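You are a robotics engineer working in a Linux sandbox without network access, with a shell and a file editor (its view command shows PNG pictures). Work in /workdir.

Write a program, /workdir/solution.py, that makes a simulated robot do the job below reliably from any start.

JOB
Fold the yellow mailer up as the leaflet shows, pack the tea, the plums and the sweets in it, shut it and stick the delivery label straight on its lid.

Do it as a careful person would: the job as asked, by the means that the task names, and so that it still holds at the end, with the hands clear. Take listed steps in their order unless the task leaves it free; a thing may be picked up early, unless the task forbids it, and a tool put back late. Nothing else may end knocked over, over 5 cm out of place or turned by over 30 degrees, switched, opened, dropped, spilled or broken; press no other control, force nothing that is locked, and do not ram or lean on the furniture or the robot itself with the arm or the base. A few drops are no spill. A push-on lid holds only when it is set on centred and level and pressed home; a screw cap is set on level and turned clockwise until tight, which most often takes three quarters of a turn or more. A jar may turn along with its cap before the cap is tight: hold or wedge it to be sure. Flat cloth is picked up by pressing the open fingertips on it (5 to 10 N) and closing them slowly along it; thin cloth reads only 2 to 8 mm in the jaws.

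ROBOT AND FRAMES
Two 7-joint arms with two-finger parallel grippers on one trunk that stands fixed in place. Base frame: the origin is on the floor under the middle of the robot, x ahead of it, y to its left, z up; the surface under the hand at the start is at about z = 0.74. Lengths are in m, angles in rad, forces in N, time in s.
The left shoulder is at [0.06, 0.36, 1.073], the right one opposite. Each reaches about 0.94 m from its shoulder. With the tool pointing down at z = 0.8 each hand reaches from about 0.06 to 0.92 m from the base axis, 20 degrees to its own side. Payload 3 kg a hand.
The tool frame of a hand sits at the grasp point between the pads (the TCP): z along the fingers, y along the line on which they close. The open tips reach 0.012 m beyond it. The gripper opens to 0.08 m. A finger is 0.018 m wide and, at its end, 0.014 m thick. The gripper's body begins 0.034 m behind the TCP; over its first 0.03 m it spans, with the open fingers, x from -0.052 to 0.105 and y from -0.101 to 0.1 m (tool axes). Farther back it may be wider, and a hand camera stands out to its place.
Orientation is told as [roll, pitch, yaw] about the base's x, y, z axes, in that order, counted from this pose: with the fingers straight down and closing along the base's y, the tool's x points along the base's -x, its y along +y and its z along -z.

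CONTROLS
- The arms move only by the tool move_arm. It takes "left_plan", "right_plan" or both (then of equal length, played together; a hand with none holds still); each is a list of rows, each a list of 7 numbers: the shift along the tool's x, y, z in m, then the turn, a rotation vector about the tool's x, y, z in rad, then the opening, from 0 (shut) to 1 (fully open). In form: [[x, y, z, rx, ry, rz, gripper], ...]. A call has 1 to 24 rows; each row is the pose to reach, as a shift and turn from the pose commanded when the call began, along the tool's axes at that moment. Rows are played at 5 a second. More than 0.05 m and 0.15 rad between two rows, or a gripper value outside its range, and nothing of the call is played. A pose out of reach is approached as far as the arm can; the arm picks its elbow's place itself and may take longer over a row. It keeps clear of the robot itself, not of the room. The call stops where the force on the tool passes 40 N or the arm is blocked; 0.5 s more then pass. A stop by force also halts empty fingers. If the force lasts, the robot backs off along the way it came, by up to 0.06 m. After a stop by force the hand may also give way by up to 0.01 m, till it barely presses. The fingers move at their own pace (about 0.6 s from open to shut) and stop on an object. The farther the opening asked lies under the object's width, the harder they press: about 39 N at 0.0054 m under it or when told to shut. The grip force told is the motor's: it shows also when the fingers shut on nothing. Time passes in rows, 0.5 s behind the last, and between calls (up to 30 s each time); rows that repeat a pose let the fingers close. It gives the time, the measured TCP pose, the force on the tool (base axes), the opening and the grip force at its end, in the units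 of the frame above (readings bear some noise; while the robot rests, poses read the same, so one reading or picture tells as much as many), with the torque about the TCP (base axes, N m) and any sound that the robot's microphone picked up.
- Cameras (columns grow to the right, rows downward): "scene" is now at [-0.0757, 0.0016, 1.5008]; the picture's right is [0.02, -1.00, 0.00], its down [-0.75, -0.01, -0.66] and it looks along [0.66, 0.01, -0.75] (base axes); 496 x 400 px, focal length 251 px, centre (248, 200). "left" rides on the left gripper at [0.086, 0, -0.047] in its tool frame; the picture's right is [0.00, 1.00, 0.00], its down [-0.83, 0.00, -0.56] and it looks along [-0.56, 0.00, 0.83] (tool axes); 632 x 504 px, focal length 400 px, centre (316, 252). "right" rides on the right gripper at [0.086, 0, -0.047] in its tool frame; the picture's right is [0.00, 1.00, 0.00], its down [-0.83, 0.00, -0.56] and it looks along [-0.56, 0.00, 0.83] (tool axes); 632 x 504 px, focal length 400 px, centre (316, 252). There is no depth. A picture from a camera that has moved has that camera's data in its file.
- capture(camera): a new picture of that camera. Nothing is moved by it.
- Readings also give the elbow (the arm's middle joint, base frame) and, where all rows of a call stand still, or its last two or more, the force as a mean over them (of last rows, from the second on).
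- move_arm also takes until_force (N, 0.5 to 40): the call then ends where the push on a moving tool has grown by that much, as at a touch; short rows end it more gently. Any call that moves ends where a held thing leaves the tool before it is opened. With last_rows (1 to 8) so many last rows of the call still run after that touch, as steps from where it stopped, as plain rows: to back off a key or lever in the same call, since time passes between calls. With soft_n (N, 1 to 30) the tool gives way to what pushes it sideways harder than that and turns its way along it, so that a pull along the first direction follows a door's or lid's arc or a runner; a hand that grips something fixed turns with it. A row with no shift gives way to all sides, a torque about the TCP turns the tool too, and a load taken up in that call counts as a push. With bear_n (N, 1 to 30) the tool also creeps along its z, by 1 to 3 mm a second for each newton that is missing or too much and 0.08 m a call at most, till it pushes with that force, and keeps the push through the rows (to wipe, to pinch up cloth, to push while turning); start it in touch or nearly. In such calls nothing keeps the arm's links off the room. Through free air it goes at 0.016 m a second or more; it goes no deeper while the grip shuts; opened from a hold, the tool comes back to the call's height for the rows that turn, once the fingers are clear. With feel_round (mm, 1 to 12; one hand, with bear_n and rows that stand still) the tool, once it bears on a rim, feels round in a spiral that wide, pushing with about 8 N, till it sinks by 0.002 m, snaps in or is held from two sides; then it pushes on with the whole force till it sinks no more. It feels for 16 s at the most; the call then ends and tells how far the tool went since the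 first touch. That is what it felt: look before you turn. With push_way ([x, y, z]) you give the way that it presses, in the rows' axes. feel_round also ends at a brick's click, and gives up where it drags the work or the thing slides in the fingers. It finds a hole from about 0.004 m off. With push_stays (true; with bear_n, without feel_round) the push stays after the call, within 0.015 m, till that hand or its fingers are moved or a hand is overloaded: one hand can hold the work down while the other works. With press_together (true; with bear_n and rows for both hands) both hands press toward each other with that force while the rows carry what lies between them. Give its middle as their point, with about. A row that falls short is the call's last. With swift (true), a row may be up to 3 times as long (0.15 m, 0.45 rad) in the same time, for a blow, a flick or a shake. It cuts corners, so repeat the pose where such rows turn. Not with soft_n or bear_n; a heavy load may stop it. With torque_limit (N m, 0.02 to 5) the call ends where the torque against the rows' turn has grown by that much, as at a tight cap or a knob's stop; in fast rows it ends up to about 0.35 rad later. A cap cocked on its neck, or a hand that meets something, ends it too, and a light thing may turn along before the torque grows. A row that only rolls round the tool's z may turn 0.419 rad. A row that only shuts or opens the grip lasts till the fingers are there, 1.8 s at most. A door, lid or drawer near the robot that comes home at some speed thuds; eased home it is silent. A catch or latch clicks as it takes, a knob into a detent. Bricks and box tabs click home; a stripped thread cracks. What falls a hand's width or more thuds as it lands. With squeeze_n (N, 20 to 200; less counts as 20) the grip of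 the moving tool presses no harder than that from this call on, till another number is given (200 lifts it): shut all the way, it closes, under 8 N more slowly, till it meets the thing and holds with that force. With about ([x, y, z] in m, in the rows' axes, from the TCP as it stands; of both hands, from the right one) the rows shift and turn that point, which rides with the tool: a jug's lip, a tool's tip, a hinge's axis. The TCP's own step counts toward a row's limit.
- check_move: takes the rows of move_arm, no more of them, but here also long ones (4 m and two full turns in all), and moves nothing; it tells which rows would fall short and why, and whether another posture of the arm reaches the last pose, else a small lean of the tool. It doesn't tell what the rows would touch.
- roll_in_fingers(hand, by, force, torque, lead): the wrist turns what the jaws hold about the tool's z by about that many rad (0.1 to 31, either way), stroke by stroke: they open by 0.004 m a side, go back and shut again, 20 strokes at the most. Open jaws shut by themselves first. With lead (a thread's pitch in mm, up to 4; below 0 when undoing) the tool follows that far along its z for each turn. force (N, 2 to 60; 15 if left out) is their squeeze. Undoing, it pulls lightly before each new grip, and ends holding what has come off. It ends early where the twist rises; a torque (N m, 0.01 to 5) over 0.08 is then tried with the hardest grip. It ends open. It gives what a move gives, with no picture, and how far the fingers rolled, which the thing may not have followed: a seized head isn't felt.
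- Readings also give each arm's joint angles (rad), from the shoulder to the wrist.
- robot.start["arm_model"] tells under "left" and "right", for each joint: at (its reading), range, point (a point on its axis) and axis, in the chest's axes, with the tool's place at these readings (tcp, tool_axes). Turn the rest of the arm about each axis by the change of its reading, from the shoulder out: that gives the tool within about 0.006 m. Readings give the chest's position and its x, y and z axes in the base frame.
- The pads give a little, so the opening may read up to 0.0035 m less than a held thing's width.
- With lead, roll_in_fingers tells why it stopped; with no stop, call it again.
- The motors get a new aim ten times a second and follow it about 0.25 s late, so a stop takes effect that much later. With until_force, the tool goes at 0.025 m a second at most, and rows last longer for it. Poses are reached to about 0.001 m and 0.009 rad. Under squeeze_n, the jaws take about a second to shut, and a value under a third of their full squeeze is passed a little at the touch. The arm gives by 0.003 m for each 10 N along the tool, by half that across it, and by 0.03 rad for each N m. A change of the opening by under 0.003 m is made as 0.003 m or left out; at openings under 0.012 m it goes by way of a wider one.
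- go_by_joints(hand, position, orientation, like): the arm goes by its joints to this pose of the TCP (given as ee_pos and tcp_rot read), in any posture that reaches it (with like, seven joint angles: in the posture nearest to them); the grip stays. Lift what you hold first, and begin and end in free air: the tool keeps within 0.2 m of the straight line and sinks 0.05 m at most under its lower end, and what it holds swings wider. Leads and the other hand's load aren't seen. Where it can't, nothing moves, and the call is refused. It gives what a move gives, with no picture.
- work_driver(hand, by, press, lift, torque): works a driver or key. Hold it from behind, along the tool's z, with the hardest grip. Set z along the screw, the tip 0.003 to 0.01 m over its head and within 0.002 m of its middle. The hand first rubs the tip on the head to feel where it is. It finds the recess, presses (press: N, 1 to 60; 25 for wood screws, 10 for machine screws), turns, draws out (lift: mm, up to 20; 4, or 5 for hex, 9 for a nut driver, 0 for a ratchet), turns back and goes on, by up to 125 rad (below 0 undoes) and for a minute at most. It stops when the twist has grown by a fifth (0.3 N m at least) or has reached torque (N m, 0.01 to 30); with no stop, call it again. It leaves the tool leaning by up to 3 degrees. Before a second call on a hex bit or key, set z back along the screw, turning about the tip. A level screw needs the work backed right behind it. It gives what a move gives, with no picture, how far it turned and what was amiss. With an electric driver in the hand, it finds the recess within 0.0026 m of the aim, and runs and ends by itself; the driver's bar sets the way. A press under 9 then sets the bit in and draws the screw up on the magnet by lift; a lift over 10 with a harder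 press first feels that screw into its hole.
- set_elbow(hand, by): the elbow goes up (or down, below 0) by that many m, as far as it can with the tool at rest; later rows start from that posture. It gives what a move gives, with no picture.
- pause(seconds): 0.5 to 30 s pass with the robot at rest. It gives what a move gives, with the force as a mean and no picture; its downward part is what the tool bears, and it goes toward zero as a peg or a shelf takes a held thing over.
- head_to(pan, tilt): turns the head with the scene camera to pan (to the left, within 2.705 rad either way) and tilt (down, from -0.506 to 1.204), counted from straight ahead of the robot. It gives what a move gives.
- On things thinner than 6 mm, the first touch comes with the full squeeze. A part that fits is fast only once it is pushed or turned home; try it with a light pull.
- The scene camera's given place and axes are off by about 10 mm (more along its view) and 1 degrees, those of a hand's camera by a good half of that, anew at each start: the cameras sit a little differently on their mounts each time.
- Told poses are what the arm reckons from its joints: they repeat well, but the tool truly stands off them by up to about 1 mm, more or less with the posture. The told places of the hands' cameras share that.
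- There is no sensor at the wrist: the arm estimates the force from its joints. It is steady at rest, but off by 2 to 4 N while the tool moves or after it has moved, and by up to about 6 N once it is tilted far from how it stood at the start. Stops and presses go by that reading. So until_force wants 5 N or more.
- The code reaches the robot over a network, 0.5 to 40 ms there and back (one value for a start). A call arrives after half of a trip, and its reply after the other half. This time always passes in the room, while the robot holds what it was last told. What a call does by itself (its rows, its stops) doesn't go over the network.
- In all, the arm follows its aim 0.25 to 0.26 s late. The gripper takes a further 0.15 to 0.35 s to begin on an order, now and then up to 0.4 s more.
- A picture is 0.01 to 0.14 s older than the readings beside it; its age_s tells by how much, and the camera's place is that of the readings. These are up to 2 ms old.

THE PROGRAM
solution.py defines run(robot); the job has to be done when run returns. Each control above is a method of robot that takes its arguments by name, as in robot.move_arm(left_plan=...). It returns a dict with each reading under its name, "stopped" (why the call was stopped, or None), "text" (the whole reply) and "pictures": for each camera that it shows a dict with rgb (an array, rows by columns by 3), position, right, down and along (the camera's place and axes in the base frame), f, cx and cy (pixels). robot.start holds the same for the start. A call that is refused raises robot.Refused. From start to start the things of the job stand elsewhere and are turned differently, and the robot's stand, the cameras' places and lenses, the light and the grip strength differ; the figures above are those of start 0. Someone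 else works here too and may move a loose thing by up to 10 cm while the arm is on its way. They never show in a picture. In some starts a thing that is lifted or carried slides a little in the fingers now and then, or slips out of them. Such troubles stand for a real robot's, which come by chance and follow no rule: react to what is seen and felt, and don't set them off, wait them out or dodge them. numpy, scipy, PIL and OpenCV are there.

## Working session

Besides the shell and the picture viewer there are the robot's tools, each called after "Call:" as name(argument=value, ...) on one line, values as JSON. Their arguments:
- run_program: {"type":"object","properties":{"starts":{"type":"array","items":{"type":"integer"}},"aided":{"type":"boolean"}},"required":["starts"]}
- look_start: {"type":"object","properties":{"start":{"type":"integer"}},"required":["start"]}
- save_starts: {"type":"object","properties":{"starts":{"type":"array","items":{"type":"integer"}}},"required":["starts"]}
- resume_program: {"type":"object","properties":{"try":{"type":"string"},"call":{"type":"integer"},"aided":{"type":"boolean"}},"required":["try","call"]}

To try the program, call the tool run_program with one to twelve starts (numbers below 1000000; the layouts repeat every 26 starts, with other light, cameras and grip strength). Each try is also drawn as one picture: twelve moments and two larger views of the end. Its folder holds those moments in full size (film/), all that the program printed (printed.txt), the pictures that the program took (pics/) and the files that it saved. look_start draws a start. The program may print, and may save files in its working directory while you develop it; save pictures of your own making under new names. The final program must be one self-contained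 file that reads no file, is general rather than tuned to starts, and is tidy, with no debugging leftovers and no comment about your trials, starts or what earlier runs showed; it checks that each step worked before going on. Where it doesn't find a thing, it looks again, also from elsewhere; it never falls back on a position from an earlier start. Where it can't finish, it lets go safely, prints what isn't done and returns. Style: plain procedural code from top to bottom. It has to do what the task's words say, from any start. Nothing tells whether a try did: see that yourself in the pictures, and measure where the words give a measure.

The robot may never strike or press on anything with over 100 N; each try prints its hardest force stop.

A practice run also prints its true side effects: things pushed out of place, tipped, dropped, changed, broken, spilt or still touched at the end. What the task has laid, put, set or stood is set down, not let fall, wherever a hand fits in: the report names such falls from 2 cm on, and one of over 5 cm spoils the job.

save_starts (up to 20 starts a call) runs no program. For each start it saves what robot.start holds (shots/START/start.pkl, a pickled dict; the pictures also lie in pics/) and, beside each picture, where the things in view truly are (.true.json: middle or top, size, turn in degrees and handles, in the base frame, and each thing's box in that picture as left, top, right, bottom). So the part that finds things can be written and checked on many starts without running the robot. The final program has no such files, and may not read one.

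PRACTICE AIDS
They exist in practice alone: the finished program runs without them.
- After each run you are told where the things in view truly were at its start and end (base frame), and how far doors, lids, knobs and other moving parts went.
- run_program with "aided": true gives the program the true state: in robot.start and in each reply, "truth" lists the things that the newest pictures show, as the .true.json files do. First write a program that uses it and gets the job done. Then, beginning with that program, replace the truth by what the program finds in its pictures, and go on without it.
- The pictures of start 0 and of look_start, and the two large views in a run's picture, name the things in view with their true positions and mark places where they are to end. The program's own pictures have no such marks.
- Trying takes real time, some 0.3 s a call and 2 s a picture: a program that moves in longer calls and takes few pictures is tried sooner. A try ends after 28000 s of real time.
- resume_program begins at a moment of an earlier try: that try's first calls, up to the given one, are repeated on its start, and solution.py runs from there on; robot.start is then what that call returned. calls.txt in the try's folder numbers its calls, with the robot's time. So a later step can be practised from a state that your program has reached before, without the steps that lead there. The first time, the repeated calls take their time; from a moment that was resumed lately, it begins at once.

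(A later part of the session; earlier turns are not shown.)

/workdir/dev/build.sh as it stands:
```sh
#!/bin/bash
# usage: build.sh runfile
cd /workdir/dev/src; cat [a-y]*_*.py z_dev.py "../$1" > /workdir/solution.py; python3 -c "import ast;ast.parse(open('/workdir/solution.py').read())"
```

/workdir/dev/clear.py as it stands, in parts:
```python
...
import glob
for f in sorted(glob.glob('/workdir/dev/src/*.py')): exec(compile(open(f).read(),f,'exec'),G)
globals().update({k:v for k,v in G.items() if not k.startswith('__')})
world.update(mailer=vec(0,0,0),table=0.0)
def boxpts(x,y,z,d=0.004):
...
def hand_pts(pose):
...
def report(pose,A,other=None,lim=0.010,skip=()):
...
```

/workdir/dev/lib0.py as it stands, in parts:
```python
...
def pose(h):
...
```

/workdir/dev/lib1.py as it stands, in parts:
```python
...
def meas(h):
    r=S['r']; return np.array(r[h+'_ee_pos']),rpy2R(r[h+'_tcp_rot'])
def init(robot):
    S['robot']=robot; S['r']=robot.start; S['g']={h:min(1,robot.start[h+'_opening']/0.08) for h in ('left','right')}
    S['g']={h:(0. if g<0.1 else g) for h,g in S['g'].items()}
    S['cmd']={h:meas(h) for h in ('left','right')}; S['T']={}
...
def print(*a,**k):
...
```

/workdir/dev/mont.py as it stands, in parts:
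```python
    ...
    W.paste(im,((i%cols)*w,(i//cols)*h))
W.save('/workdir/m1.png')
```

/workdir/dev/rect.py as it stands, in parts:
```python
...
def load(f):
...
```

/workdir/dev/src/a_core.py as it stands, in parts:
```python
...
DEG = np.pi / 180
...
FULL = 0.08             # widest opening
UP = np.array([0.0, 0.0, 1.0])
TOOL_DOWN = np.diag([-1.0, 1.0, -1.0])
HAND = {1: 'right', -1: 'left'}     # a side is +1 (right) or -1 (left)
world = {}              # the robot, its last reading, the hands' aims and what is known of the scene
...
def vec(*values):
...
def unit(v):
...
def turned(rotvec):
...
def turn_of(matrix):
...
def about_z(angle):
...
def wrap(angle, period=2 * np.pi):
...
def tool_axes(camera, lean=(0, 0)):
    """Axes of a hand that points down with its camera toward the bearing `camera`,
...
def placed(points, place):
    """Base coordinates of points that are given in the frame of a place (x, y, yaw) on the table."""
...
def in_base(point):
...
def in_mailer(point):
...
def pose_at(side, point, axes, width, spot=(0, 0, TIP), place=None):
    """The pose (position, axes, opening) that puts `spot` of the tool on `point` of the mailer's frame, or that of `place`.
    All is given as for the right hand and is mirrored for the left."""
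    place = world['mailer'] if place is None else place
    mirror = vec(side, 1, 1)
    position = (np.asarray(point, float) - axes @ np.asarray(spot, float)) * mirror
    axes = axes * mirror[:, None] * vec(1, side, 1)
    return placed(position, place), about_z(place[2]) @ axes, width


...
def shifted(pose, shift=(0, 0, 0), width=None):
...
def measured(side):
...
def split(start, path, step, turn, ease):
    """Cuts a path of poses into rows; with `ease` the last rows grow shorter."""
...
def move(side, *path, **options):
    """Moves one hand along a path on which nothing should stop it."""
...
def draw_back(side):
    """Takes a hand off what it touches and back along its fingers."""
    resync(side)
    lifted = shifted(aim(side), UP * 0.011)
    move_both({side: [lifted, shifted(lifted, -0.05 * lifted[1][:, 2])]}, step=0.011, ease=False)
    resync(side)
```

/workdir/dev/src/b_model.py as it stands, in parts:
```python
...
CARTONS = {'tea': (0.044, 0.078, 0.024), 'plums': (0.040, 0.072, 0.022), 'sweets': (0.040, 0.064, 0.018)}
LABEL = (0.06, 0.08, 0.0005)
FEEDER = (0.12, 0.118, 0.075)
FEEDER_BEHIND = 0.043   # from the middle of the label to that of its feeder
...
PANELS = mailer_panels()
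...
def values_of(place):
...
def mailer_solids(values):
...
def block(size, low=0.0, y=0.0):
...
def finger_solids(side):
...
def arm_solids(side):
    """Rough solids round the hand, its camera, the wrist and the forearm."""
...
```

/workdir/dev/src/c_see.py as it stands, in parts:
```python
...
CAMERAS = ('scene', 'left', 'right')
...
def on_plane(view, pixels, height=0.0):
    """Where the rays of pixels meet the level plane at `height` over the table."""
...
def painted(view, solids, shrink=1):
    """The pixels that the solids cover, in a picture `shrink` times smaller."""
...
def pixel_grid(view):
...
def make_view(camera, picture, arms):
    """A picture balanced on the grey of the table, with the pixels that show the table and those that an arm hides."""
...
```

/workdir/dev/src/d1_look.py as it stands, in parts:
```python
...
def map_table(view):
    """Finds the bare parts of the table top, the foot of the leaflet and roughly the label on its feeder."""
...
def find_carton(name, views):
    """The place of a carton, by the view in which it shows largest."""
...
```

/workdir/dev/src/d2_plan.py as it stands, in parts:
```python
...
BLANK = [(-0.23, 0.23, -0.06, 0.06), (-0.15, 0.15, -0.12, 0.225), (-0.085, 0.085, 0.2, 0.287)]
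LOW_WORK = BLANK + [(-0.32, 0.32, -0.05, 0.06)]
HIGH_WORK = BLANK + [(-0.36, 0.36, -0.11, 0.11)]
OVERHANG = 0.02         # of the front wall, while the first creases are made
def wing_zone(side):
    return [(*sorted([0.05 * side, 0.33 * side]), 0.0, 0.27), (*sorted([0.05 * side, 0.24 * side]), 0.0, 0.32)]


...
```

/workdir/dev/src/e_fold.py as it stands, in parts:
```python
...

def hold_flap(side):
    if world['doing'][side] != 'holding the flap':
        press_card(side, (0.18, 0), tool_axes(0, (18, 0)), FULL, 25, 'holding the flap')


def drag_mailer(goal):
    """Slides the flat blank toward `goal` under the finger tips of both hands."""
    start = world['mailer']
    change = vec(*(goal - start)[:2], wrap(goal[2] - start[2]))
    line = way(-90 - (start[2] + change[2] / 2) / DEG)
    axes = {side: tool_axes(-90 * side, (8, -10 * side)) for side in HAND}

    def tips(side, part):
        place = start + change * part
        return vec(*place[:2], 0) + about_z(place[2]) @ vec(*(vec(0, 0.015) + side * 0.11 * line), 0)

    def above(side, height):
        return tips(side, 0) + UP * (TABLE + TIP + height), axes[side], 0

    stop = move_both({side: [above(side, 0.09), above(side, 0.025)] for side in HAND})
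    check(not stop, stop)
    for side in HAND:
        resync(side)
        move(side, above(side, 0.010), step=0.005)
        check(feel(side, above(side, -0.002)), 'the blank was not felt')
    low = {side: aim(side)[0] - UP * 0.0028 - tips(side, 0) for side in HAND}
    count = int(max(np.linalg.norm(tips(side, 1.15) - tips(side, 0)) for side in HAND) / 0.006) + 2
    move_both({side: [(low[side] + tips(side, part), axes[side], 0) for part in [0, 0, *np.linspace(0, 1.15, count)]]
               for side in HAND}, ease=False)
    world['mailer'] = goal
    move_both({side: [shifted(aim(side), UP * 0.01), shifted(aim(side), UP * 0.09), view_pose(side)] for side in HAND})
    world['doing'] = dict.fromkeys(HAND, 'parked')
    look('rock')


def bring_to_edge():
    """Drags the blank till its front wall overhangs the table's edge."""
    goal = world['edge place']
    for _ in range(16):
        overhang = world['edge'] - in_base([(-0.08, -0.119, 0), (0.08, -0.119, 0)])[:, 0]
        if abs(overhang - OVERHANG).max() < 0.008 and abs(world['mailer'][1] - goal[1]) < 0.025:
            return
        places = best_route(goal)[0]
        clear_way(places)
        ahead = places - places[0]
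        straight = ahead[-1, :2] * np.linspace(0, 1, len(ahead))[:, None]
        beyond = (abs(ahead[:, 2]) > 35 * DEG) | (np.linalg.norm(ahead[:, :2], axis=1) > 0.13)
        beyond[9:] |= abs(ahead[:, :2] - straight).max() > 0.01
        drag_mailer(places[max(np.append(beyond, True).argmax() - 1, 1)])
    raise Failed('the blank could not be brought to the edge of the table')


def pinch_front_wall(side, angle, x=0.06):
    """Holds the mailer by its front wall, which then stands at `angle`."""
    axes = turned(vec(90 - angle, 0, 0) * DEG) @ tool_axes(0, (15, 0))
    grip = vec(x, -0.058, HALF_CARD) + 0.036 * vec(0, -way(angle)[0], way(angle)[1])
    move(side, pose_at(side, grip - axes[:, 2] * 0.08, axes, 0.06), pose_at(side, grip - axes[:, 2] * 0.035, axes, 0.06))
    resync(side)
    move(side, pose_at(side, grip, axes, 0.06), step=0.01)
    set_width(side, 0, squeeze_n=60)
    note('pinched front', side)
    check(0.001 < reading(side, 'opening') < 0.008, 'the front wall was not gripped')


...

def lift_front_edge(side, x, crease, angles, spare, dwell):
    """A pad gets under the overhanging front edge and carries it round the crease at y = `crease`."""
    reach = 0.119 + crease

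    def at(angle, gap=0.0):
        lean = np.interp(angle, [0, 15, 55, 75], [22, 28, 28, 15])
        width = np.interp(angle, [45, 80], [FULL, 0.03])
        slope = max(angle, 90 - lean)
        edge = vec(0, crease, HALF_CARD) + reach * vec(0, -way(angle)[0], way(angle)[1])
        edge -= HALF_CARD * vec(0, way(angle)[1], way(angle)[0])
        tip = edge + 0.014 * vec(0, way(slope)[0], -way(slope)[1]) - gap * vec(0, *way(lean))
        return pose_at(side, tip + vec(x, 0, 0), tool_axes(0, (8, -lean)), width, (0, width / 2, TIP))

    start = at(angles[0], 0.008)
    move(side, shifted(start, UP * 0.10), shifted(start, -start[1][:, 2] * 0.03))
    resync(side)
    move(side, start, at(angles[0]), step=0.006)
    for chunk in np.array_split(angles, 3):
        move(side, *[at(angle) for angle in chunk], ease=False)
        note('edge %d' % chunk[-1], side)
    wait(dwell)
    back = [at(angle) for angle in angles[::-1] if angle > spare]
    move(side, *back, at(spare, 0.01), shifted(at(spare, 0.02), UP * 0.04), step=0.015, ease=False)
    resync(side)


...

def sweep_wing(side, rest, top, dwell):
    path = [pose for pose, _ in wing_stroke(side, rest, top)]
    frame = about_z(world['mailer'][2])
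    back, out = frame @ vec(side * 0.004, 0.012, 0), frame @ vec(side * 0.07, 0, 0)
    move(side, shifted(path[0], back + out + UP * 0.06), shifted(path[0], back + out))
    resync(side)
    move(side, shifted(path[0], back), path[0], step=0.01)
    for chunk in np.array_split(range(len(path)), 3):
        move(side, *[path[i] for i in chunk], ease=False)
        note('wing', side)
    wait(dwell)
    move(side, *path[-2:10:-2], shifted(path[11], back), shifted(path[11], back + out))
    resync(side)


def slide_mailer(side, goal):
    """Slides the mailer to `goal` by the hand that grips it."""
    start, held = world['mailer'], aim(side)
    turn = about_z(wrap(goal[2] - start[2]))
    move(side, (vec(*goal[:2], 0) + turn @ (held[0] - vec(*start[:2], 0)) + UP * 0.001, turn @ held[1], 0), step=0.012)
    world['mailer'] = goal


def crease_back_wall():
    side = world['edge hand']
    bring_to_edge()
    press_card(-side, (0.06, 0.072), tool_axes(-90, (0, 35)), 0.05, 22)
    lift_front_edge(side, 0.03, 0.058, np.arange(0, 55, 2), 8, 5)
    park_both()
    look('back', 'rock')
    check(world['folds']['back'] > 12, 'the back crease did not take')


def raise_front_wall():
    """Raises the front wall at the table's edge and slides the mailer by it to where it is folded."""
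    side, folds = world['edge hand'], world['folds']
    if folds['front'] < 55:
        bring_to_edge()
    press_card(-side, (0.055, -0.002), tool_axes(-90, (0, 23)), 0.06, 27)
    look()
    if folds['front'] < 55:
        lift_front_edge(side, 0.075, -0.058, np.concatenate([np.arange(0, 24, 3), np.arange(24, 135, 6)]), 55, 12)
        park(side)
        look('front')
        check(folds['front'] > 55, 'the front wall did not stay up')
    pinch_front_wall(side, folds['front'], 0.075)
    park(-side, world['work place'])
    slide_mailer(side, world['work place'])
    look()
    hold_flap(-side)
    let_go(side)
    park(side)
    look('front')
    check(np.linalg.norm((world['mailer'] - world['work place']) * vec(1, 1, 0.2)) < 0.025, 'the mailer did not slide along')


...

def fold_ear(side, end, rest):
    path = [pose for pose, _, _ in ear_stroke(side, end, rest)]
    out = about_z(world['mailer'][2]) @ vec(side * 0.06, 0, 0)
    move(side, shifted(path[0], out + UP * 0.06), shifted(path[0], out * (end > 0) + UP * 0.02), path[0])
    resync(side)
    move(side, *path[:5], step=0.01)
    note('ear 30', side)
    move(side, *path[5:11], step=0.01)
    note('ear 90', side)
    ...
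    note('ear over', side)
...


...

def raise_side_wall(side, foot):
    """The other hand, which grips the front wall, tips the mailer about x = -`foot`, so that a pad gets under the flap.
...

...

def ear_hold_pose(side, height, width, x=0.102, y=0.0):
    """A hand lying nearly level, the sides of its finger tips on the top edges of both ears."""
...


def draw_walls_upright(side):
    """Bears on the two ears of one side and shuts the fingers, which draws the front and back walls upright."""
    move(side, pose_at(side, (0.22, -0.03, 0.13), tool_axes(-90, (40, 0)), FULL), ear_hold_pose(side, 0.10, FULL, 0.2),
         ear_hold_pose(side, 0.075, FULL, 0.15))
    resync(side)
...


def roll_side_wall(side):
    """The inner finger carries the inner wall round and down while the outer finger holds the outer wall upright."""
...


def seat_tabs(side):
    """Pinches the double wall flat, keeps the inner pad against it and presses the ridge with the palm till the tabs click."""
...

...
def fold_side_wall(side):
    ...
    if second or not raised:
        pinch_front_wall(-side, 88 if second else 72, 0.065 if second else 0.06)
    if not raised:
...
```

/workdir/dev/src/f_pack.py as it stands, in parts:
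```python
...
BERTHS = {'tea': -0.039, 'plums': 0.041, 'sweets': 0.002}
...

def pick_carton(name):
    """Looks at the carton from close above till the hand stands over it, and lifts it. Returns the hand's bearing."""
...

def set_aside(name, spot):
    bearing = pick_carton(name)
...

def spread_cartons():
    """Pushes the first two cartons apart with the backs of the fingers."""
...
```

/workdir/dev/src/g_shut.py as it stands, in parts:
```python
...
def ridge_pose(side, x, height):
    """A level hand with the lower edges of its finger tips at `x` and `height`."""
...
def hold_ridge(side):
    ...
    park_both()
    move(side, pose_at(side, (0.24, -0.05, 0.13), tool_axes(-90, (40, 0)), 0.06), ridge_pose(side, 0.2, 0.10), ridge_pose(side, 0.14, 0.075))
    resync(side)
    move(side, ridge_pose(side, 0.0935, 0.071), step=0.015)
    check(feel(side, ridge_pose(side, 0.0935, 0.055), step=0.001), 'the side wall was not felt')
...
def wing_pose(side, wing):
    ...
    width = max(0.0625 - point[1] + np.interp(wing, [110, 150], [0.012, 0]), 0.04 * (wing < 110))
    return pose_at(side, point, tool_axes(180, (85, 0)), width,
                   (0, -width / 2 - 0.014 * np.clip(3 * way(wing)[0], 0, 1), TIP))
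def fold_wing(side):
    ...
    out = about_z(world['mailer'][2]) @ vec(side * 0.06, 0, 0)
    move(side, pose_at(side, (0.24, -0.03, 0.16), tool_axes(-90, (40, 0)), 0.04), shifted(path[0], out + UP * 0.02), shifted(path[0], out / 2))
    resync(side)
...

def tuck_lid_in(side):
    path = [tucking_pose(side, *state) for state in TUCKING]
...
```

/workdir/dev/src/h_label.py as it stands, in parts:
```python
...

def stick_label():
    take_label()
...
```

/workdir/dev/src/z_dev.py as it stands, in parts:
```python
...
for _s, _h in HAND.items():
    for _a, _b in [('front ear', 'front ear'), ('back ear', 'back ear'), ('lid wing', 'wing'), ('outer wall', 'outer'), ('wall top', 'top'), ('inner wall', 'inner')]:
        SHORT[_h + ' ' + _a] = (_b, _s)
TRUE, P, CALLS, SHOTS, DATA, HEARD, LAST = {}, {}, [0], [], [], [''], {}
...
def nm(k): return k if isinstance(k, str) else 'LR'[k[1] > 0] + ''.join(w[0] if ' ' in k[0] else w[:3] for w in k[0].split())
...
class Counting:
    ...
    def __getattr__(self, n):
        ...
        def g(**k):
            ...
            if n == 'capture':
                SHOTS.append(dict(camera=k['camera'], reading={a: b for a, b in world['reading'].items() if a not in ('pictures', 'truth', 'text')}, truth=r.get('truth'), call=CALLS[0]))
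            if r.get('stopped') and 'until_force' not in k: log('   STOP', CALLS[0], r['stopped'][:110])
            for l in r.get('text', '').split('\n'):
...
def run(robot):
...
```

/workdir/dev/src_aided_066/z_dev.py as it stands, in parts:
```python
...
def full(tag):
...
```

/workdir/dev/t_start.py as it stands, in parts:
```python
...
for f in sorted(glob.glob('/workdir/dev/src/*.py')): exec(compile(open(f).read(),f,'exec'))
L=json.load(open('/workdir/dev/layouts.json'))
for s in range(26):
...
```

```bash
cd /workdir && wc -l dev/src/*.py && cat > dev/mock.py <<'E'
# kinematic mock: catches exceptions, records poses; python3 dev/mock.py LAYOUT...
import glob,pickle,json,time,sys,os,numpy as np
os.makedirs('/tmp/mock',exist_ok=True); os.chdir('/tmp/mock')
for f in sorted(glob.glob('/workdir/dev/src/*.py')): exec(compile(open(f).read(),f,'exec'))
L=json.load(open('/workdir/dev/layouts.json'))
import inspect
log=lambda *a: VERB and print(*a)
record=lambda *a,**k: None
VERB=int(os.environ.get('V',0))
S={}; POSES=[]
class Mock:
    class Refused(Exception): pass
    def __init__(s,n):
        s.start=pickle.load(open(f'/workdir/shots/{n}/start.pkl','rb')); s.r={k:v for k,v in s.start.items() if k not in('pictures','truth')}
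        world['reading']=s.r; s.pose={side:measured(side) for side in HAND}; s.t=0; s.held=0
    def reply(s,**k):
        for side,(p,R,w) in s.pose.items():
            h=HAND[side]; s.r[h+'_ee_pos']=list(p); s.r[h+'_tcp_rot']=list(Rotation.from_matrix(R@TOOL_DOWN).as_euler('xyz')); s.r[h+'_opening']=max(w,S['held'] if side<0 and S['held'] else 0.0027)
            s.r[h+'_elbow']=[0.1,-0.36*side,1.39]
        return {**s.r,'t':s.t,'stopped':None,'text':'',**k}
    def rec(s,fast,kind='row'):
        st=[f.function for f in inspect.stack(0) if f.filename.startswith('/workdir/dev/src') and f.function not in('g','move','move_both','attempt','run','feel','set_width','<dictcomp>')]
        for q in fast: POSES.append(dict(q,stack=st,mailer=S['m'].copy(),folds=dict(S['folds']),kind=kind))
    def move_arm(s,**k):
        st=dict(s.pose); plans={side:k[h+'_plan'] for side,h in HAND.items() if h+'_plan' in k}; out=[]
        n=len(next(iter(plans.values()))); assert 1<=n<=24
        for i in range(n):
            for side,pl in plans.items():
                r=np.array(pl[i]); p=(st[side][0]+st[side][1]@r[:3],st[side][1]@turned(r[3:6]),r[6]*FULL); o=s.pose[side]
                assert np.linalg.norm(p[0]-o[0])<=0.05 and np.linalg.norm(turn_of(p[1]@o[1].T))<=0.15
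                s.pose[side]=p
            out.append(dict(pose=dict(s.pose),moving=list(plans)))
        s.rec(out); s.t+=n*0.2+0.5
        seat='seat_tabs' in POSES[-1]['stack']
        touch='until_force' in k and not {'spread_cartons','pick_carton'}&set(POSES[-1]['stack'])
        return s.reply(stopped='touch' if touch else None,heard='click' if seat else '')
    def go_by_joints(s,hand,position,orientation,like):
        side=1 if hand=='right' else -1; s.pose[side]=(np.array(position),Rotation.from_euler('xyz',orientation).as_matrix()@TOOL_DOWN,s.pose[side][2]); s.t+=3
        s.rec([dict(pose=dict(s.pose),moving=[side])],'joints'); return s.reply()
    def pause(s,seconds): s.t+=seconds; return s.reply()
    def head_to(s,**k): return s.reply()
    def check_move(s,**k): return {'text':'every row is in reach'}
    def capture(s,camera):
        S['pics']+=1
        pic=dict(s.start['pictures'][camera])
        if camera!='scene':
            p,R,_=s.pose[1 if camera=='right' else -1]
            pic.update(position=p+R@[0.086,0,-0.047],right=R@[0,1,0],down=R@unit([-0.83,0,-0.56]),along=R@unit([-0.56,0,0.83]))
        v={'camera':camera,'position':np.array(pic['position']),'f':pic['f'],'axes':np.array([pic['right'],pic['down'],pic['along']]).T,'centre':vec(pic['cx'],pic['cy'])-0.5,'value':np.zeros(pic['rgb'].shape[:2])}
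        keep=world['mounts']; world['mounts']={camera:np.zeros(6)}
        g=on_plane(v,pixel_grid(v)); im=np.zeros(pic['rgb'].shape,np.uint8); im[:]=(110,85,20); l=S['l']
        im[(g[...,0]>l['edge'])&(g[...,0]<l['edge']+0.8)&(abs(g[...,1])<0.73)]=120
        lf=l['leaf'] or [l['edge']+0.62,l['m'][1]*0.7,-90]; lab=vec(*l['label'][:2],l['label'][2]*DEG)
        things=[([placed([(x,y,z) for x in(-.21,.21) for y,z in((-0.04,0),(0.04,0.265))],vec(*lf[:2],lf[2]*DEG))],(190,190,190)),([placed(block(FEEDER,0,FEEDER_BEHIND),lab)],(35,37,42)),
                ([placed(block(LABEL,0.075),lab)],(200,200,200)),(mailer_solids({**S['folds'],**values_of(S['m'])}),(170,125,15))]
        things+=[([placed(block(CARTONS[n]),S['c'][n])],c) for n,c in(('tea',(10,90,55)),('plums',(90,20,80)),('sweets',(190,90,30)))]
        for so,c in things: im[painted(v,so)]=c
        world['mounts']=keep
        return s.reply(pictures={camera:{**pic,'rgb':im}})
def after(name,fn):
    f=globals()[name]
    def wrapped(*a,**k):
        r=f(*a,**k); fn(*a); return r
    globals()[name]=wrapped
def before(name,fn):
    f=globals()[name]
    def wrapped(*a,**k):
        fn(*a); return f(*a,**k)
    globals()[name]=wrapped
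F=lambda **k: S['folds'].update(k)
before('drag_mailer',lambda g:(S.update(m=g.copy()),S.update(drags=S['drags']+1)))
after('lift_front_edge',lambda side,x,c,*a: F(back=20) if c>0 else F(front=74))
after('slide_mailer',lambda side,g:S.update(m=g.copy()))
after('sweep_wing',lambda *a:F(back=72))
after('fold_ear',lambda side,end,r:S['folds'].update({(('back ear' if end>0 else 'front ear'),side):82,'back':63,'front':63}))
after('raise_side_wall',lambda side,f:S['folds'].update({('outer',side):38,('inner',side):46,'front':max(72,S['folds']['front'])}))
after('roll_side_wall',lambda side:S['folds'].update(dict.fromkeys(['front','back',('outer',side),('inner',side),('top',side),('front ear',side),('back ear',side)],89)))
before('pick_carton',lambda n:S.update(held=CARTONS[n][0]))
after('set_aside',lambda n,spot:(S['c'].update({n:world['cartons'][n]}),S.update(held=0,aside=S['aside']+[n])))
def packed(*p):
    if np.linalg.norm(in_mailer(p[-1][0])[:2])<0.06:
        n=[k for k in CARTONS if abs(BERTHS[k]-in_mailer(p[-1][0])[0])<0.002][0]; S['c'][n]=vec(*in_base((BERTHS[n],0,0))[:2],S['m'][2]); S['held']=0
after('carry',packed)
before('look',lambda *p:[S['folds'].update({k:92}) for k in p if k[0]=='wing'])
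after('tuck_lid_in',lambda s:F(lid=91,tuck=90))
def dev_look(views,panels,values,fit):
    true={**S['folds'],**values_of(S['m'])}
    log('look',panels,round(fit,2),{nm(k):round(values[k]-true[k],3) for k in true if abs(values[k]-true[k])>(0.001 if k in('x','y') else 2)})
    return {**values,**true}
def mock(n,last=None):
    l=L[str(n)]; POSES.clear(); P['last']=last
    S.update(l=l,m=vec(*l['m'][:2],l['m'][2]*DEG),folds=dict.fromkeys([*PANELS,'rock'],0.0),c={k:vec(*l[k][:2],l[k][2]*DEG) for k in CARTONS},held=0,pics=0,drags=0,aside=[])
    r=Mock(n); t0=time.time(); CALLS[0]=0; run(r)
    print(n,'t=%.0f calls=%d pics=%d drags=%d'%(r.t,CALLS[0],S['pics'],S['drags']),S['aside'],'hand',world['edge hand'],'E',np.round(world['edge place'][:2],2),'W',np.round(world['work place']/[1,1,DEG],2),'%.0fs'%(time.time()-t0))
    pickle.dump(POSES,open(f'/tmp/mock/poses{n}.pkl','wb'))
if __name__=='__main__':
    for a in sys.argv[1:]: mock(int(a),os.environ.get('LAST'))
E
V=1 python3 dev/mock.py 7 2>&1 | grep -v "^t[0-9]* c[0-9]* [a-z]" | cut -c1-200 | tail -70
```

```text
  225 dev/src/a_core.py
   97 dev/src/b_model.py
  210 dev/src/c_see.py
  186 dev/src/d1_look.py
   95 dev/src/d2_plan.py
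  408 dev/src/e_fold.py
  112 dev/src/f_pack.py
  132 dev/src/g_shut.py
   82 dev/src/h_label.py
   72 dev/src/i_job.py
   91 dev/src/z_dev.py
 1710 total
survey [[288, 287], [320, 311], [319, 316], [307, 307], [307, 307], [245, 245], [247, 245], [299, 297], [300, 299]] [array([-0.3, -5.9, 17.9, -6.2,  0.6, -0.2]), array([-0. ,  0.3,  1.8,  1.1,  0.5,  
label [ 0.5405 -0.5039 -1.1851] (0.07194383442401886, 0.05988506227731705) [[55, 55]] 1.6666666
t20 edge 0.2888 mailer [ 0.4829 -0.07    4.6778] leaflet [ 0.9688 -0.28    0.9788  0.185 ] bare 1930
    tea seen at [-254.   98.    0.] 60
    plums seen at [-365.   98.    0.] 2
    sweets seen at [-300.  -64.    0.] 42
t20 c19 DONE finding the things
plan 2.08 -1 [ 0.3878 -0.06   -1.5708] [ 0.465  -0.04   -1.5708]
t20 c19 DONE choosing where to work
    tea seen at [-265.  108.    0.] 62
    sweets seen at [-311.  -60.    0.] 39
look ('rock',) 0.81 {}
look ('back', 'rock') 0.8 {}
t128 c73 DONE creasing the back wall
look () 0.73 {}
look ('front',) 0.93 {}
look () 0.99 {}
look ('front',) 0.99 {}
t200 c109 DONE raising the front wall
look ('back', 'lid') 1.0 {}
t233 c120 DONE raising the back wall
look ('front', 'back', ('back ear', -1), ('front ear', -1)) 0.99 {'Lfe': np.float64(-10.507)}
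t266 c136 DONE folding the ears in
look () 0.99 {}
look ('front', 'back', ('back ear', 1), ('front ear', 1)) 0.99 {'Rfe': np.float64(-15.65)}
t314 c161 DONE folding the ears in
look () 0.99 {}
look ('front', ('outer', 1), ('inner', 1)) 0.99 {}
t377 c198 B hover:  | l[0,0,0]w80.0 
t386 c204 B bite:  | l[0,0,0]w40.0 
t391 c207 B hover:  | l[0,0,0]w80.0 
t401 c214 B bite:  | l[0,0,0]w47.0 
t403 c215 B hold:  | l[0,0,0]w47.0 
look (('outer', 1),) 0.99 {}
t436 c233 DONE folding the side walls
look ('front', ('outer', -1), ('inner', -1)) 0.92 {'front': np.float64(40.392), 'x': np.float64(-0.003), 'y': np.float64(0.002)}
look (('outer', -1),) 0.99 {}
t511 c274 DONE folding the side walls
    tea seen at [-270.  249.    0.] 60
    tea seen at [-39.   0.   0.] 0
t534 c288 DONE packing the tea
    plums seen at [-345.  139.    0.] 3
    plums seen at [-345.  139.    0.] 3
    plums seen at [41.  0.  0.] 0
t564 c307 DONE packing the plums
    sweets seen at [-390.  -51.    0.] 37
    sweets seen at [ 2. -0.  0.] 0
look () 1.0 {}
t589 c325 DONE packing the sweets
look () 1.0 {'y': np.float64(-0.001)}
look ('lid', ('wing', 1)) 0.92 {'Rwin': np.float64(33.312), 'y': np.float64(-0.001)}
t626 c343 DONE folding the wings of the lid
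look () 1.0 {'Rwin': np.float64(-2.114), 'Rout': np.float64(-3.421), 'y': np.float64(0.001)}
look ('lid', ('wing', -1)) 1.0 {'Rwin': np.float64(-2.333), 'Rout': np.float64(-3.495), 'Lwin': np.float64(3.996), 'y': np.float64(0.001)}
t670 c364 DONE folding the wings of the lid
t700 c380 92:  | l[0,0,0]w80.0 r[0,0,0]w60.0 
look ('lid',) 1.0 {'lid': np.float64(-2.952), 'Rout': np.float64(-2.255), 'y': np.float64(0.001)}
t726 c394 DONE shutting the lid
label [ 0.5402 -0.5041 -1.1867] (0.08003344386816025, 0.05990149453282356) [[53, 53]] 1.6666666
posture 0 [ 0.18  0.19  0.08  1.94 -0.02  1.01  0.26] every row is in reach
posture 0 [ 0.18  0.19  0.08  1.94 -0.02  1.01  0.26] every row is in reach
look () 1.0 {'Rout': np.float64(-2.181), 'y': np.float64(0.001)}
look () 1.0 {'Rout': np.float64(-2.181), 'y': np.float64(0.001)}
t799 c433 DONE sticking the label on
The mailer is folded, packed, shut and labelled.
7 t=799 calls=433 pics=77 drags=1 ['tea', 'sweets'] hand -1 E [ 0.39 -0.06] W [  0.46  -0.04 -90.  ] 10s
```

```bash
cd /workdir && sed -i "s/world.update(mailer=vec(0,0,0),table=0.0)/world.update(mailer=vec(0,0,0)); G['TABLE']=0.0/" dev/clear.py && cat > dev/sweep.py <<'E'
import sys,pickle; sys.path.insert(0,'/workdir/dev')
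from clear import *
PO=pickle.load(open(f'/tmp/mock/poses{sys.argv[1]}.pkl','rb'))
def local(q,side):
    p,R,w=q['pose'][side]; T=about_z(-q['mailer'][2]); return T@(p-vec(*q['mailer'][:2],0.74)),T@R,w
H=np.full((80,130),1.0); seen={}
for i,q in enumerate(PO):
    st=q['stack']
    if {'survey','set_aside'}&set(st): continue
    work=not({'crease_back_wall','stick_label','pick_carton'}&set(st)) and not('raise_front_wall' in st and not {'hold_flap','let_go'}&set(st))
    for side in q['moving']:
        pose=local(q,side)
        if work:
            pts=np.vstack(list(hand_pts(pose).values()))
            np.minimum.at(H,(np.clip(((pts[:,1]+0.3)/0.01).astype(int),0,79),np.clip(((pts[:,0]+0.65)/0.01).astype(int),0,129)),pts[:,2])
        prev=local(PO[i-1],side); fast=np.linalg.norm(prev[0]-pose[0])>0.021
        rep=report(pose,q['folds'],local(q,-side),0.016)
        for item in rep.split('; '):
            if not item: continue
            what,d=item.rsplit(' ',1)
            if '/O' in what or (fast and 'table' not in what):
                key=('/'.join(st[:3][::-1]),side); e=seen.setdefault(key,{}); e[what]=min(e.get(what,99),int(d))
for k,v in seen.items(): print(k,v)
im=np.full(H.shape+(3,),255,np.uint8); im[H<0.28]=(255,220,200); im[H<0.15]=(200,255,200); im[H<0.088]=(0,200,255); im[H<0.034]=(0,0,255)
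im=cv2.resize(im[::-1],None,fx=10,fy=10,interpolation=cv2.INTER_NEAREST)
for x in range(-6,7): cv2.line(im,(650+x*100,0),(650+x*100,800),(90,90,90),1); cv2.putText(im,str(x/10),(652+x*100,790),0,0.5,(0,0,0))
for y in range(-2,5): cv2.line(im,(0,500-y*100),(1300,500-y*100),(90,90,90),1); cv2.putText(im,str(y/10),(2,498-y*100),0,0.5,(0,0,0))
cv2.imwrite('/workdir/m1.png',im)
E
time python3 dev/sweep.py 7 | cut -c1-260
```

```text
('raise_front_wall/lift_front_edge', -1) {'body/Obody': 11}
('fold_ears/fold_ear', -1) {'f-/Lfe': 5}
('fold_ears/fold_ear', 1) {'f-/Rbe': 14, 'f+/Rfe': 5}
('fold_side_wall/raise_side_wall/bend', 1) {'body/Obody': 13}
('fold_side_wall/park_both/park', 1) {'block/lid': 16, 'block/tuck': 16}
('fold_side_wall/raise_side_wall/bend', -1) {'body/Oblock': 6, 'body/Owrist': 10}
('fold_side_wall/roll_side_wall', -1) {'body/Oblock': 12}
('fold_side_wall/park_both/park', -1) {'block/lid': 16, 'block/tuck': 16}
real	0m57.843s
user	0m56.953s
sys	0m0.049s
```

View /workdir/m1.png

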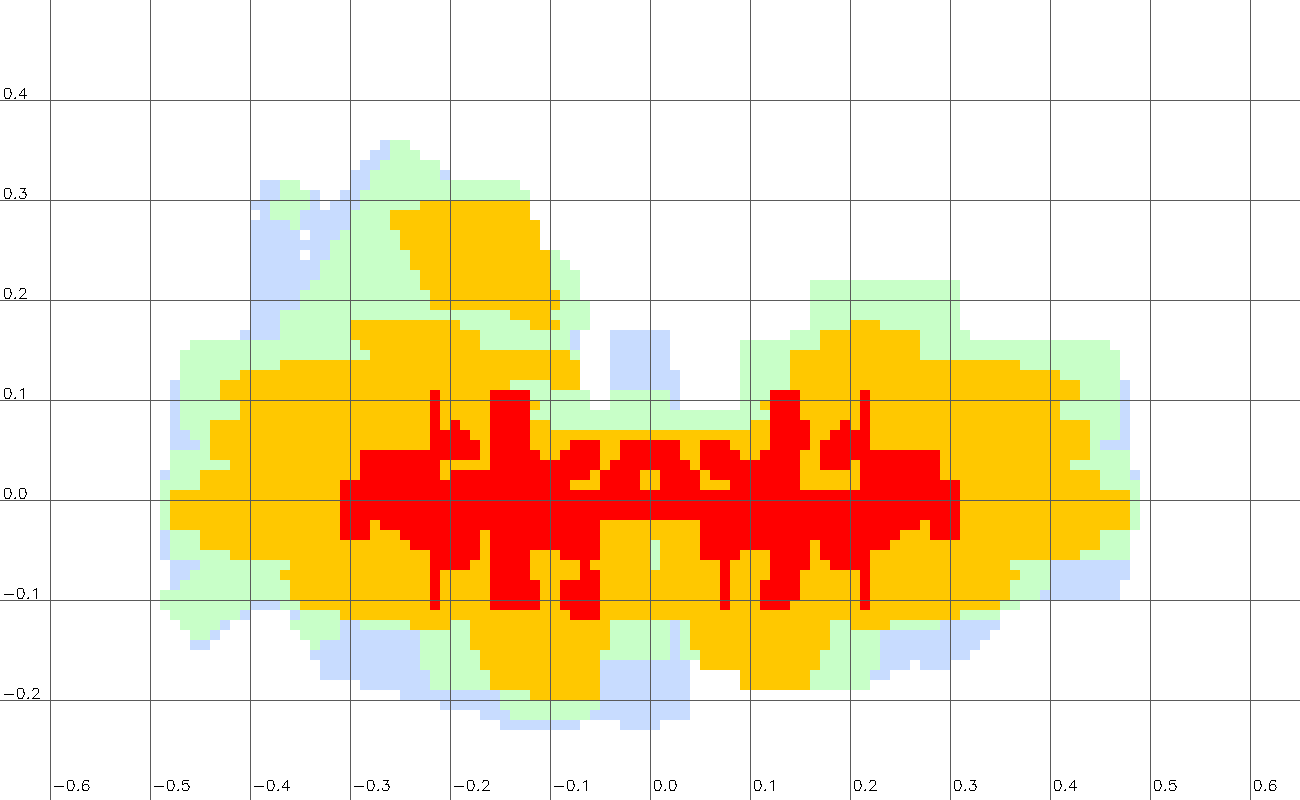

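```bash
cd /workdir/dev/src && python3 - <<'E'
def sub(f,a,b):
    s=open(f).read(); assert a in s,(f,a); open(f,'w').write(s.replace(a,b))
sub('a_core.py',"-0.05 * lifted[1][:, 2]","-0.02 * lifted[1][:, 2]")
sub('g_shut.py',"pose_at(side, (0.24, -0.05, 0.13), tool_axes(-90, (40, 0)), 0.06), ridge_pose(side, 0.2, 0.10), ridge_pose(side, 0.14, 0.075))","half_level(side, 0.06), ridge_pose(side, 0.14, 0.125), ridge_pose(side, 0.115, 0.085))")
sub('g_shut.py',"    move(side, ridge_pose(side, 0.0935, 0.071), step=0.015)","    move(side, ridge_pose(side, 0.11, 0.073), ridge_pose(side, 0.0935, 0.071), step=0.012)")
sub('g_shut.py',"pose_at(side, (0.24, -0.03, 0.16), tool_axes(-90, (40, 0)), 0.04), shifted(path[0], out + UP * 0.02)","half_level(side, 0.04), shifted(path[0], out + UP * 0.03)")
sub('g_shut.py',"return pose_at(side, point, tool_axes(180, (85, 0)), width,","return pose_at(side, point, tool_axes(180, (80, 0)), width,")
sub('e_fold.py','''pose_at(side, (0.22, -0.03, 0.13), tool_axes(-90, (40, 0)), FULL), ear_hold_pose(side, 0.10, FULL, 0.2),
         ear_hold_pose(side, 0.075, FULL, 0.15))''','''half_level(side, FULL), ear_hold_pose(side, 0.125, FULL, 0.16), ear_hold_pose(side, 0.085, FULL, 0.135))''')
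sub('e_fold.py','''def ear_hold_pose(''','''def half_level(side, width):
    """A pose halfway between the view pose and those in which the hand lies level."""
    return pose_at(side, (0.23, -0.04, 0.18), tool_axes(-90, (40, 0)), width)


def ear_hold_pose(''')
sub('e_fold.py',"0.065 if second else 0.06","0.069 if second else 0.06")
sub('d2_plan.py',"HIGH_WORK = BLANK + [(-0.36, 0.36, -0.11, 0.11)]","HIGH_WORK = BLANK + [(-0.385, 0.385, -0.07, 0.05), (-0.35, 0.35, -0.09, 0.1), (-0.27, 0.27, -0.125, 0.175)]")
sub('d2_plan.py',"[(*sorted([0.05 * side, 0.33 * side]), 0.0, 0.27), (*sorted([0.05 * side, 0.24 * side]), 0.0, 0.32)]","[(*sorted([0, 0.3 * side]), 0, 0.19), (*sorted([0, 0.26 * side]), 0, 0.31)]")
sub('d2_plan.py',"(-0.32, 0.32, -0.05, 0.06)","(-0.31, 0.31, -0.04, 0.05)")
E
cd /workdir && cat > dev/t_start.py <<'E'
import glob,pickle,json,time,numpy as np
for f in sorted(glob.glob('/workdir/dev/src/*.py')): exec(compile(open(f).read(),f,'exec'))
L=json.load(open('/workdir/dev/layouts.json'))
for s in range(26):
    st=pickle.load(open(f'/workdir/shots/{s}/start.pkl','rb')); l=L[str(s)]
    world.update(reading=st,mounts={c:np.zeros(6) for c in CAMERAS},edge=l['edge'])
    arms=[x for side in HAND for x in finger_solids(side)+arm_solids(side)]
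    v=make_view('scene',st['pictures']['scene'],arms); out=[]
    try:
        map_table(v); f=world['leaflet']; mid=f[len(f)//5:-len(f)//5]; k=np.polyfit(mid[:,1],mid[:,0],1)
        out.append(f"leaf y {f[0,1]:.2f}..{f[-1,1]:.2f} minx {f[:,0].min():.2f} slope {np.degrees(np.arctan(k[0])):.0f} bare {len(world['bare'])} lab {np.round((world['label'][:2]-l['label'][:2])*1000)}")
        if not l['leaf']:
            yc=(f[0,1]+f[-1,1])/2; l['leaf']=[float(np.polyval(k,yc))+0.04,float(yc),float(-90-np.degrees(np.arctan(k[0])))]
    except Failed as e: out.append(str(e))
    for n in CARTONS:
        try: p=find_carton(n,[v]); out.append(f"{np.round((p[:2]-l[n][:2])*1000).astype(int)}{wrap(p[2]/DEG-l[n][2],180):.0f}")
        except Failed as e: out.append(str(e))
    print(s,*out)
json.dump(L,open('/workdir/dev/layouts.json','w'))
E
python3 dev/t_start.py
```

```text
0 leaf y -0.08..0.36 minx 0.85 slope 3 bare 1519 lab [14. 14.] [-10  15]22 [-13   9]-2 [-11  10]-1
1 leaf y -0.32..0.12 minx 0.89 slope -1 bare 1957 lab [ 6. 14.] [ -3 -31]-8 [ -1 -26]6 [  2 -29]1
2 leaf y -0.18..0.29 minx 0.86 slope -11 bare 1505 lab [ 24. -13.] [22 -9]1 [10 -8]6 [16 -6]-0
3 leaf y -0.22..0.25 minx 0.69 slope 19 bare 1318 lab [32.  5.] [-15 -15]4 [ -8 -11]-3 [-10  -9]10
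4 leaf y -0.03..0.45 minx 0.80 slope 8 bare 1211 lab [ 33. -40.] [25 29]-24 [26 17]-2 [22 26]0
5 leaf y -0.13..0.32 minx 0.89 slope 14 bare 1390 lab [35. 44.] [ 5 16]-6 [ 4 11]17 [ 7 16]20
6 leaf y -0.15..0.32 minx 0.75 slope -15 bare 1635 lab [-11.  30.] [-42  -7]4 [-31  -2]9 [-37  -2]-4
7 leaf y -0.21..0.26 minx 0.81 slope 7 bare 1538 lab [41. 39.] [11  2]-12 [8 6]13 [9 2]4
8 leaf y -0.15..0.13 minx 0.78 slope 0 bare 1494 lab [ 2. 77.] [-3 20]-3 [-3 20]-15 [-9 18]-1
9 leaf y -0.20..0.25 minx 0.73 slope -19 bare 1348 lab [6. 7.] [-12 -11]-13 [ -7 -11]4 [ -7 -13]-3
10 leaf y -0.04..0.36 minx 0.88 slope -2 bare 1206 lab [ 13. -20.] [11 16]-2 [ 3 22]1 [ 1 18]3
11 leaf y -0.08..0.21 minx 0.81 slope -8 bare 997 lab [32. -8.] [-11  -3]8 [-9 -6]-3 [-11  -5]5
12 leaf y -0.27..0.18 minx 0.80 slope 17 bare 1313 lab [-7.  2.] [-11   4]15 [-18   6]9 [-17   6]17
13 leaf y 0.20..0.37 minx 0.81 slope 2 bare 874 lab [26. 16.] [ -3 -21]11 [ -8 -22]10 [-11 -26]5
14 leaf y -0.12..0.34 minx 0.88 slope -6 bare 1594 lab [-12.  45.] [-35 -12]8 [-38 -14]0 [-25  -9]2
15 leaf y -0.24..0.17 minx 0.87 slope 4 bare 1269 lab [ 2. 56.] [-19   9]31 [-18   8]19 [-15   5]7
16 leaf y 0.08..0.40 minx 0.70 slope -7 bare 1417 lab [-26. -31.] [-38 -27]-10 [-35 -26]-33 [-27 -23]-1
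17 leaf y 0.08..0.37 minx 0.81 slope 0 bare 1412 lab [ 32. -54.] [ 16 -10]35 [ 12 -15]-7 [ 12 -15]-6
18 leaf y -0.07..0.28 minx 0.78 slope 3 bare 1543 lab [ 49. -26.] [-5  9]21 [-4 11]17 [-5  9]-15
19 leaf y -0.30..0.18 minx 0.83 slope -4 bare 1559 lab [23. 18.] [-13 -23]8 [-11 -23]-7 [ -9 -19]2
20 the leaflet or the label feeder was not seen [17 -6]-2 [ 9 -5]7 [ 8 -7]2
21 leaf y -0.18..0.29 minx 0.83 slope 4 bare 1563 lab [ 49. -66.] [  1 -14]9 [ -1 -12]-11 [  3 -13]21
22 leaf y -0.19..0.28 minx 0.79 slope -2 bare 1290 lab [31.  5.] [  5 -18]24 [  4 -14]13 [  3 -22]-25
23 the leaflet or the label feeder was not seen [-28  13]7 [-30   9]-10 the sweets was not seen
24 leaf y -0.28..0.17 minx 0.89 slope -7 bare 1745 lab [-58.  33.] [-30 -18]-23 [-14  -9]7 [-19 -14]13
25 leaf y -0.25..0.21 minx 0.69 slope -19 bare 1709 lab [ 6. 41.] [-10 -20]3 [-11 -20]12 [ -4 -17]-2
```

```bash
cd /workdir && (LAST='creasing the back wall' python3 dev/mock.py $(seq 0 12) > /tmp/a.txt 2>&1 & LAST='creasing the back wall' python3 dev/mock.py $(seq 13 25) > /tmp/b.txt 2>&1; wait); cat /tmp/a.txt /tmp/b.txt | cut -c1-200
```

```text
0 t=152 calls=85 pics=22 drags=2 ['plums', 'sweets'] hand 1 E [0.39 0.09] W [  0.5    0.12 -90.  ] 4s
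1 t=107 calls=61 pics=18 drags=1 ['plums'] hand -1 E [ 0.44 -0.03] W [  0.48  -0.02 -90.  ] 3s
2 t=108 calls=62 pics=18 drags=1 ['plums'] hand -1 E [ 0.44 -0.03] W [  0.48   0.04 -84.  ] 3s
3 t=146 calls=83 pics=22 drags=2 ['plums', 'sweets'] hand 1 E [0.34 0.09] W [   0.48    0.16 -114.  ] 3s
4 t=146 calls=87 pics=21 drags=1 ['tea', 'plums', 'sweets'] hand 1 E [0.39 0.12] W [   0.48    0.22 -108.  ] 3s
5 t=88 calls=50 pics=17 drags=1 [] hand -1 E [ 0.49 -0.06] W [  0.49  -0.06 -90.  ] 3s
6 t=131 calls=76 pics=20 drags=1 ['plums', 'sweets'] hand 1 E [0.39 0.09] W [  0.48   0.16 -90.  ] 3s
7 t=127 calls=73 pics=19 drags=1 ['tea', 'sweets'] hand -1 E [ 0.39 -0.06] W [  0.45  -0.02 -96.  ] 3s
8 t=145 calls=87 pics=21 drags=1 ['tea', 'plums', 'sweets'] hand -1 E [ 0.39 -0.06] W [  0.44   0.08 -90.  ] 3s
9 t=122 calls=73 pics=19 drags=1 ['tea', 'plums'] hand 1 E [0.39 0.03] W [  0.44   0.02 -90.  ] 3s
10 t=165 calls=91 pics=27 drags=4 ['sweets'] hand 1 E [0.39 0.09] W [   0.5     0.14 -102.  ] 4s
11 t=186 calls=105 pics=26 drags=3 ['tea', 'plums', 'sweets'] hand 1 E [0.39 0.12] W [   0.48    0.22 -108.  ] 4s
12 t=218 calls=124 pics=34 drags=6 ['tea', 'plums'] hand -1 E [ 0.44 -0.03] W [  0.47   0.04 -90.  ] 4s
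13 t=106 calls=60 pics=20 drags=2 [] hand 1 E [0.39 0.09] W [   0.46    0.16 -102.  ] 4s
14 t=169 calls=97 pics=26 drags=3 ['tea', 'sweets'] hand 1 E [0.44 0.09] W [  0.48   0.12 -90.  ] 4s
15 t=150 calls=84 pics=22 drags=2 ['plums', 'sweets'] hand -1 E [ 0.44 -0.03] W [  0.49   0.02 -90.  ] 4s
16 t=146 calls=85 pics=20 drags=1 ['tea', 'plums', 'sweets'] hand 1 E [0.39 0.12] W [   0.42    0.18 -108.  ] 3s
17 t=146 calls=87 pics=21 drags=1 ['tea', 'plums', 'sweets'] hand 1 E [0.34 0.18] W [   0.45    0.32 -114.  ] 4s
18 t=145 calls=81 pics=24 drags=3 ['sweets'] hand -1 E [ 0.34 -0.06] W [  0.44   0.02 -90.  ] 3s
19 t=105 calls=59 pics=20 drags=2 [] hand -1 E [ 0.39 -0.03] W [   0.48    0.06 -108.  ] 3s
20 t=218 calls=125 pics=35 drags=6 ['tea', 'sweets'] hand -1 E [ 0.49 -0.12] W [  0.49   0.04 -78.  ] 5s
21 t=165 calls=94 pics=28 drags=4 ['plums'] hand 1 E [0.39 0.09] W [   0.45    0.14 -102.  ] 4s
22 t=123 calls=72 pics=21 drags=2 ['plums'] hand 1 E [0.34 0.03] W [   0.46    0.18 -102.  ] 3s
23 t=108 calls=62 pics=18 drags=1 ['tea'] hand 1 E [0.44 0.12] W [  0.44   0.22 -84.  ] 3s
24 t=181 calls=103 pics=31 drags=5 ['plums'] hand -1 E [ 0.49 -0.06] W [  0.49  -0.04 -90.  ] 4s
25 t=143 calls=85 pics=20 drags=1 ['tea', 'plums', 'sweets'] hand 1 E [0.34 0.  ] W [  0.44   0.06 -96.  ] 2s
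```

```bash
cd /workdir && dev/build.sh r4.py
```

```text
(no output)
```

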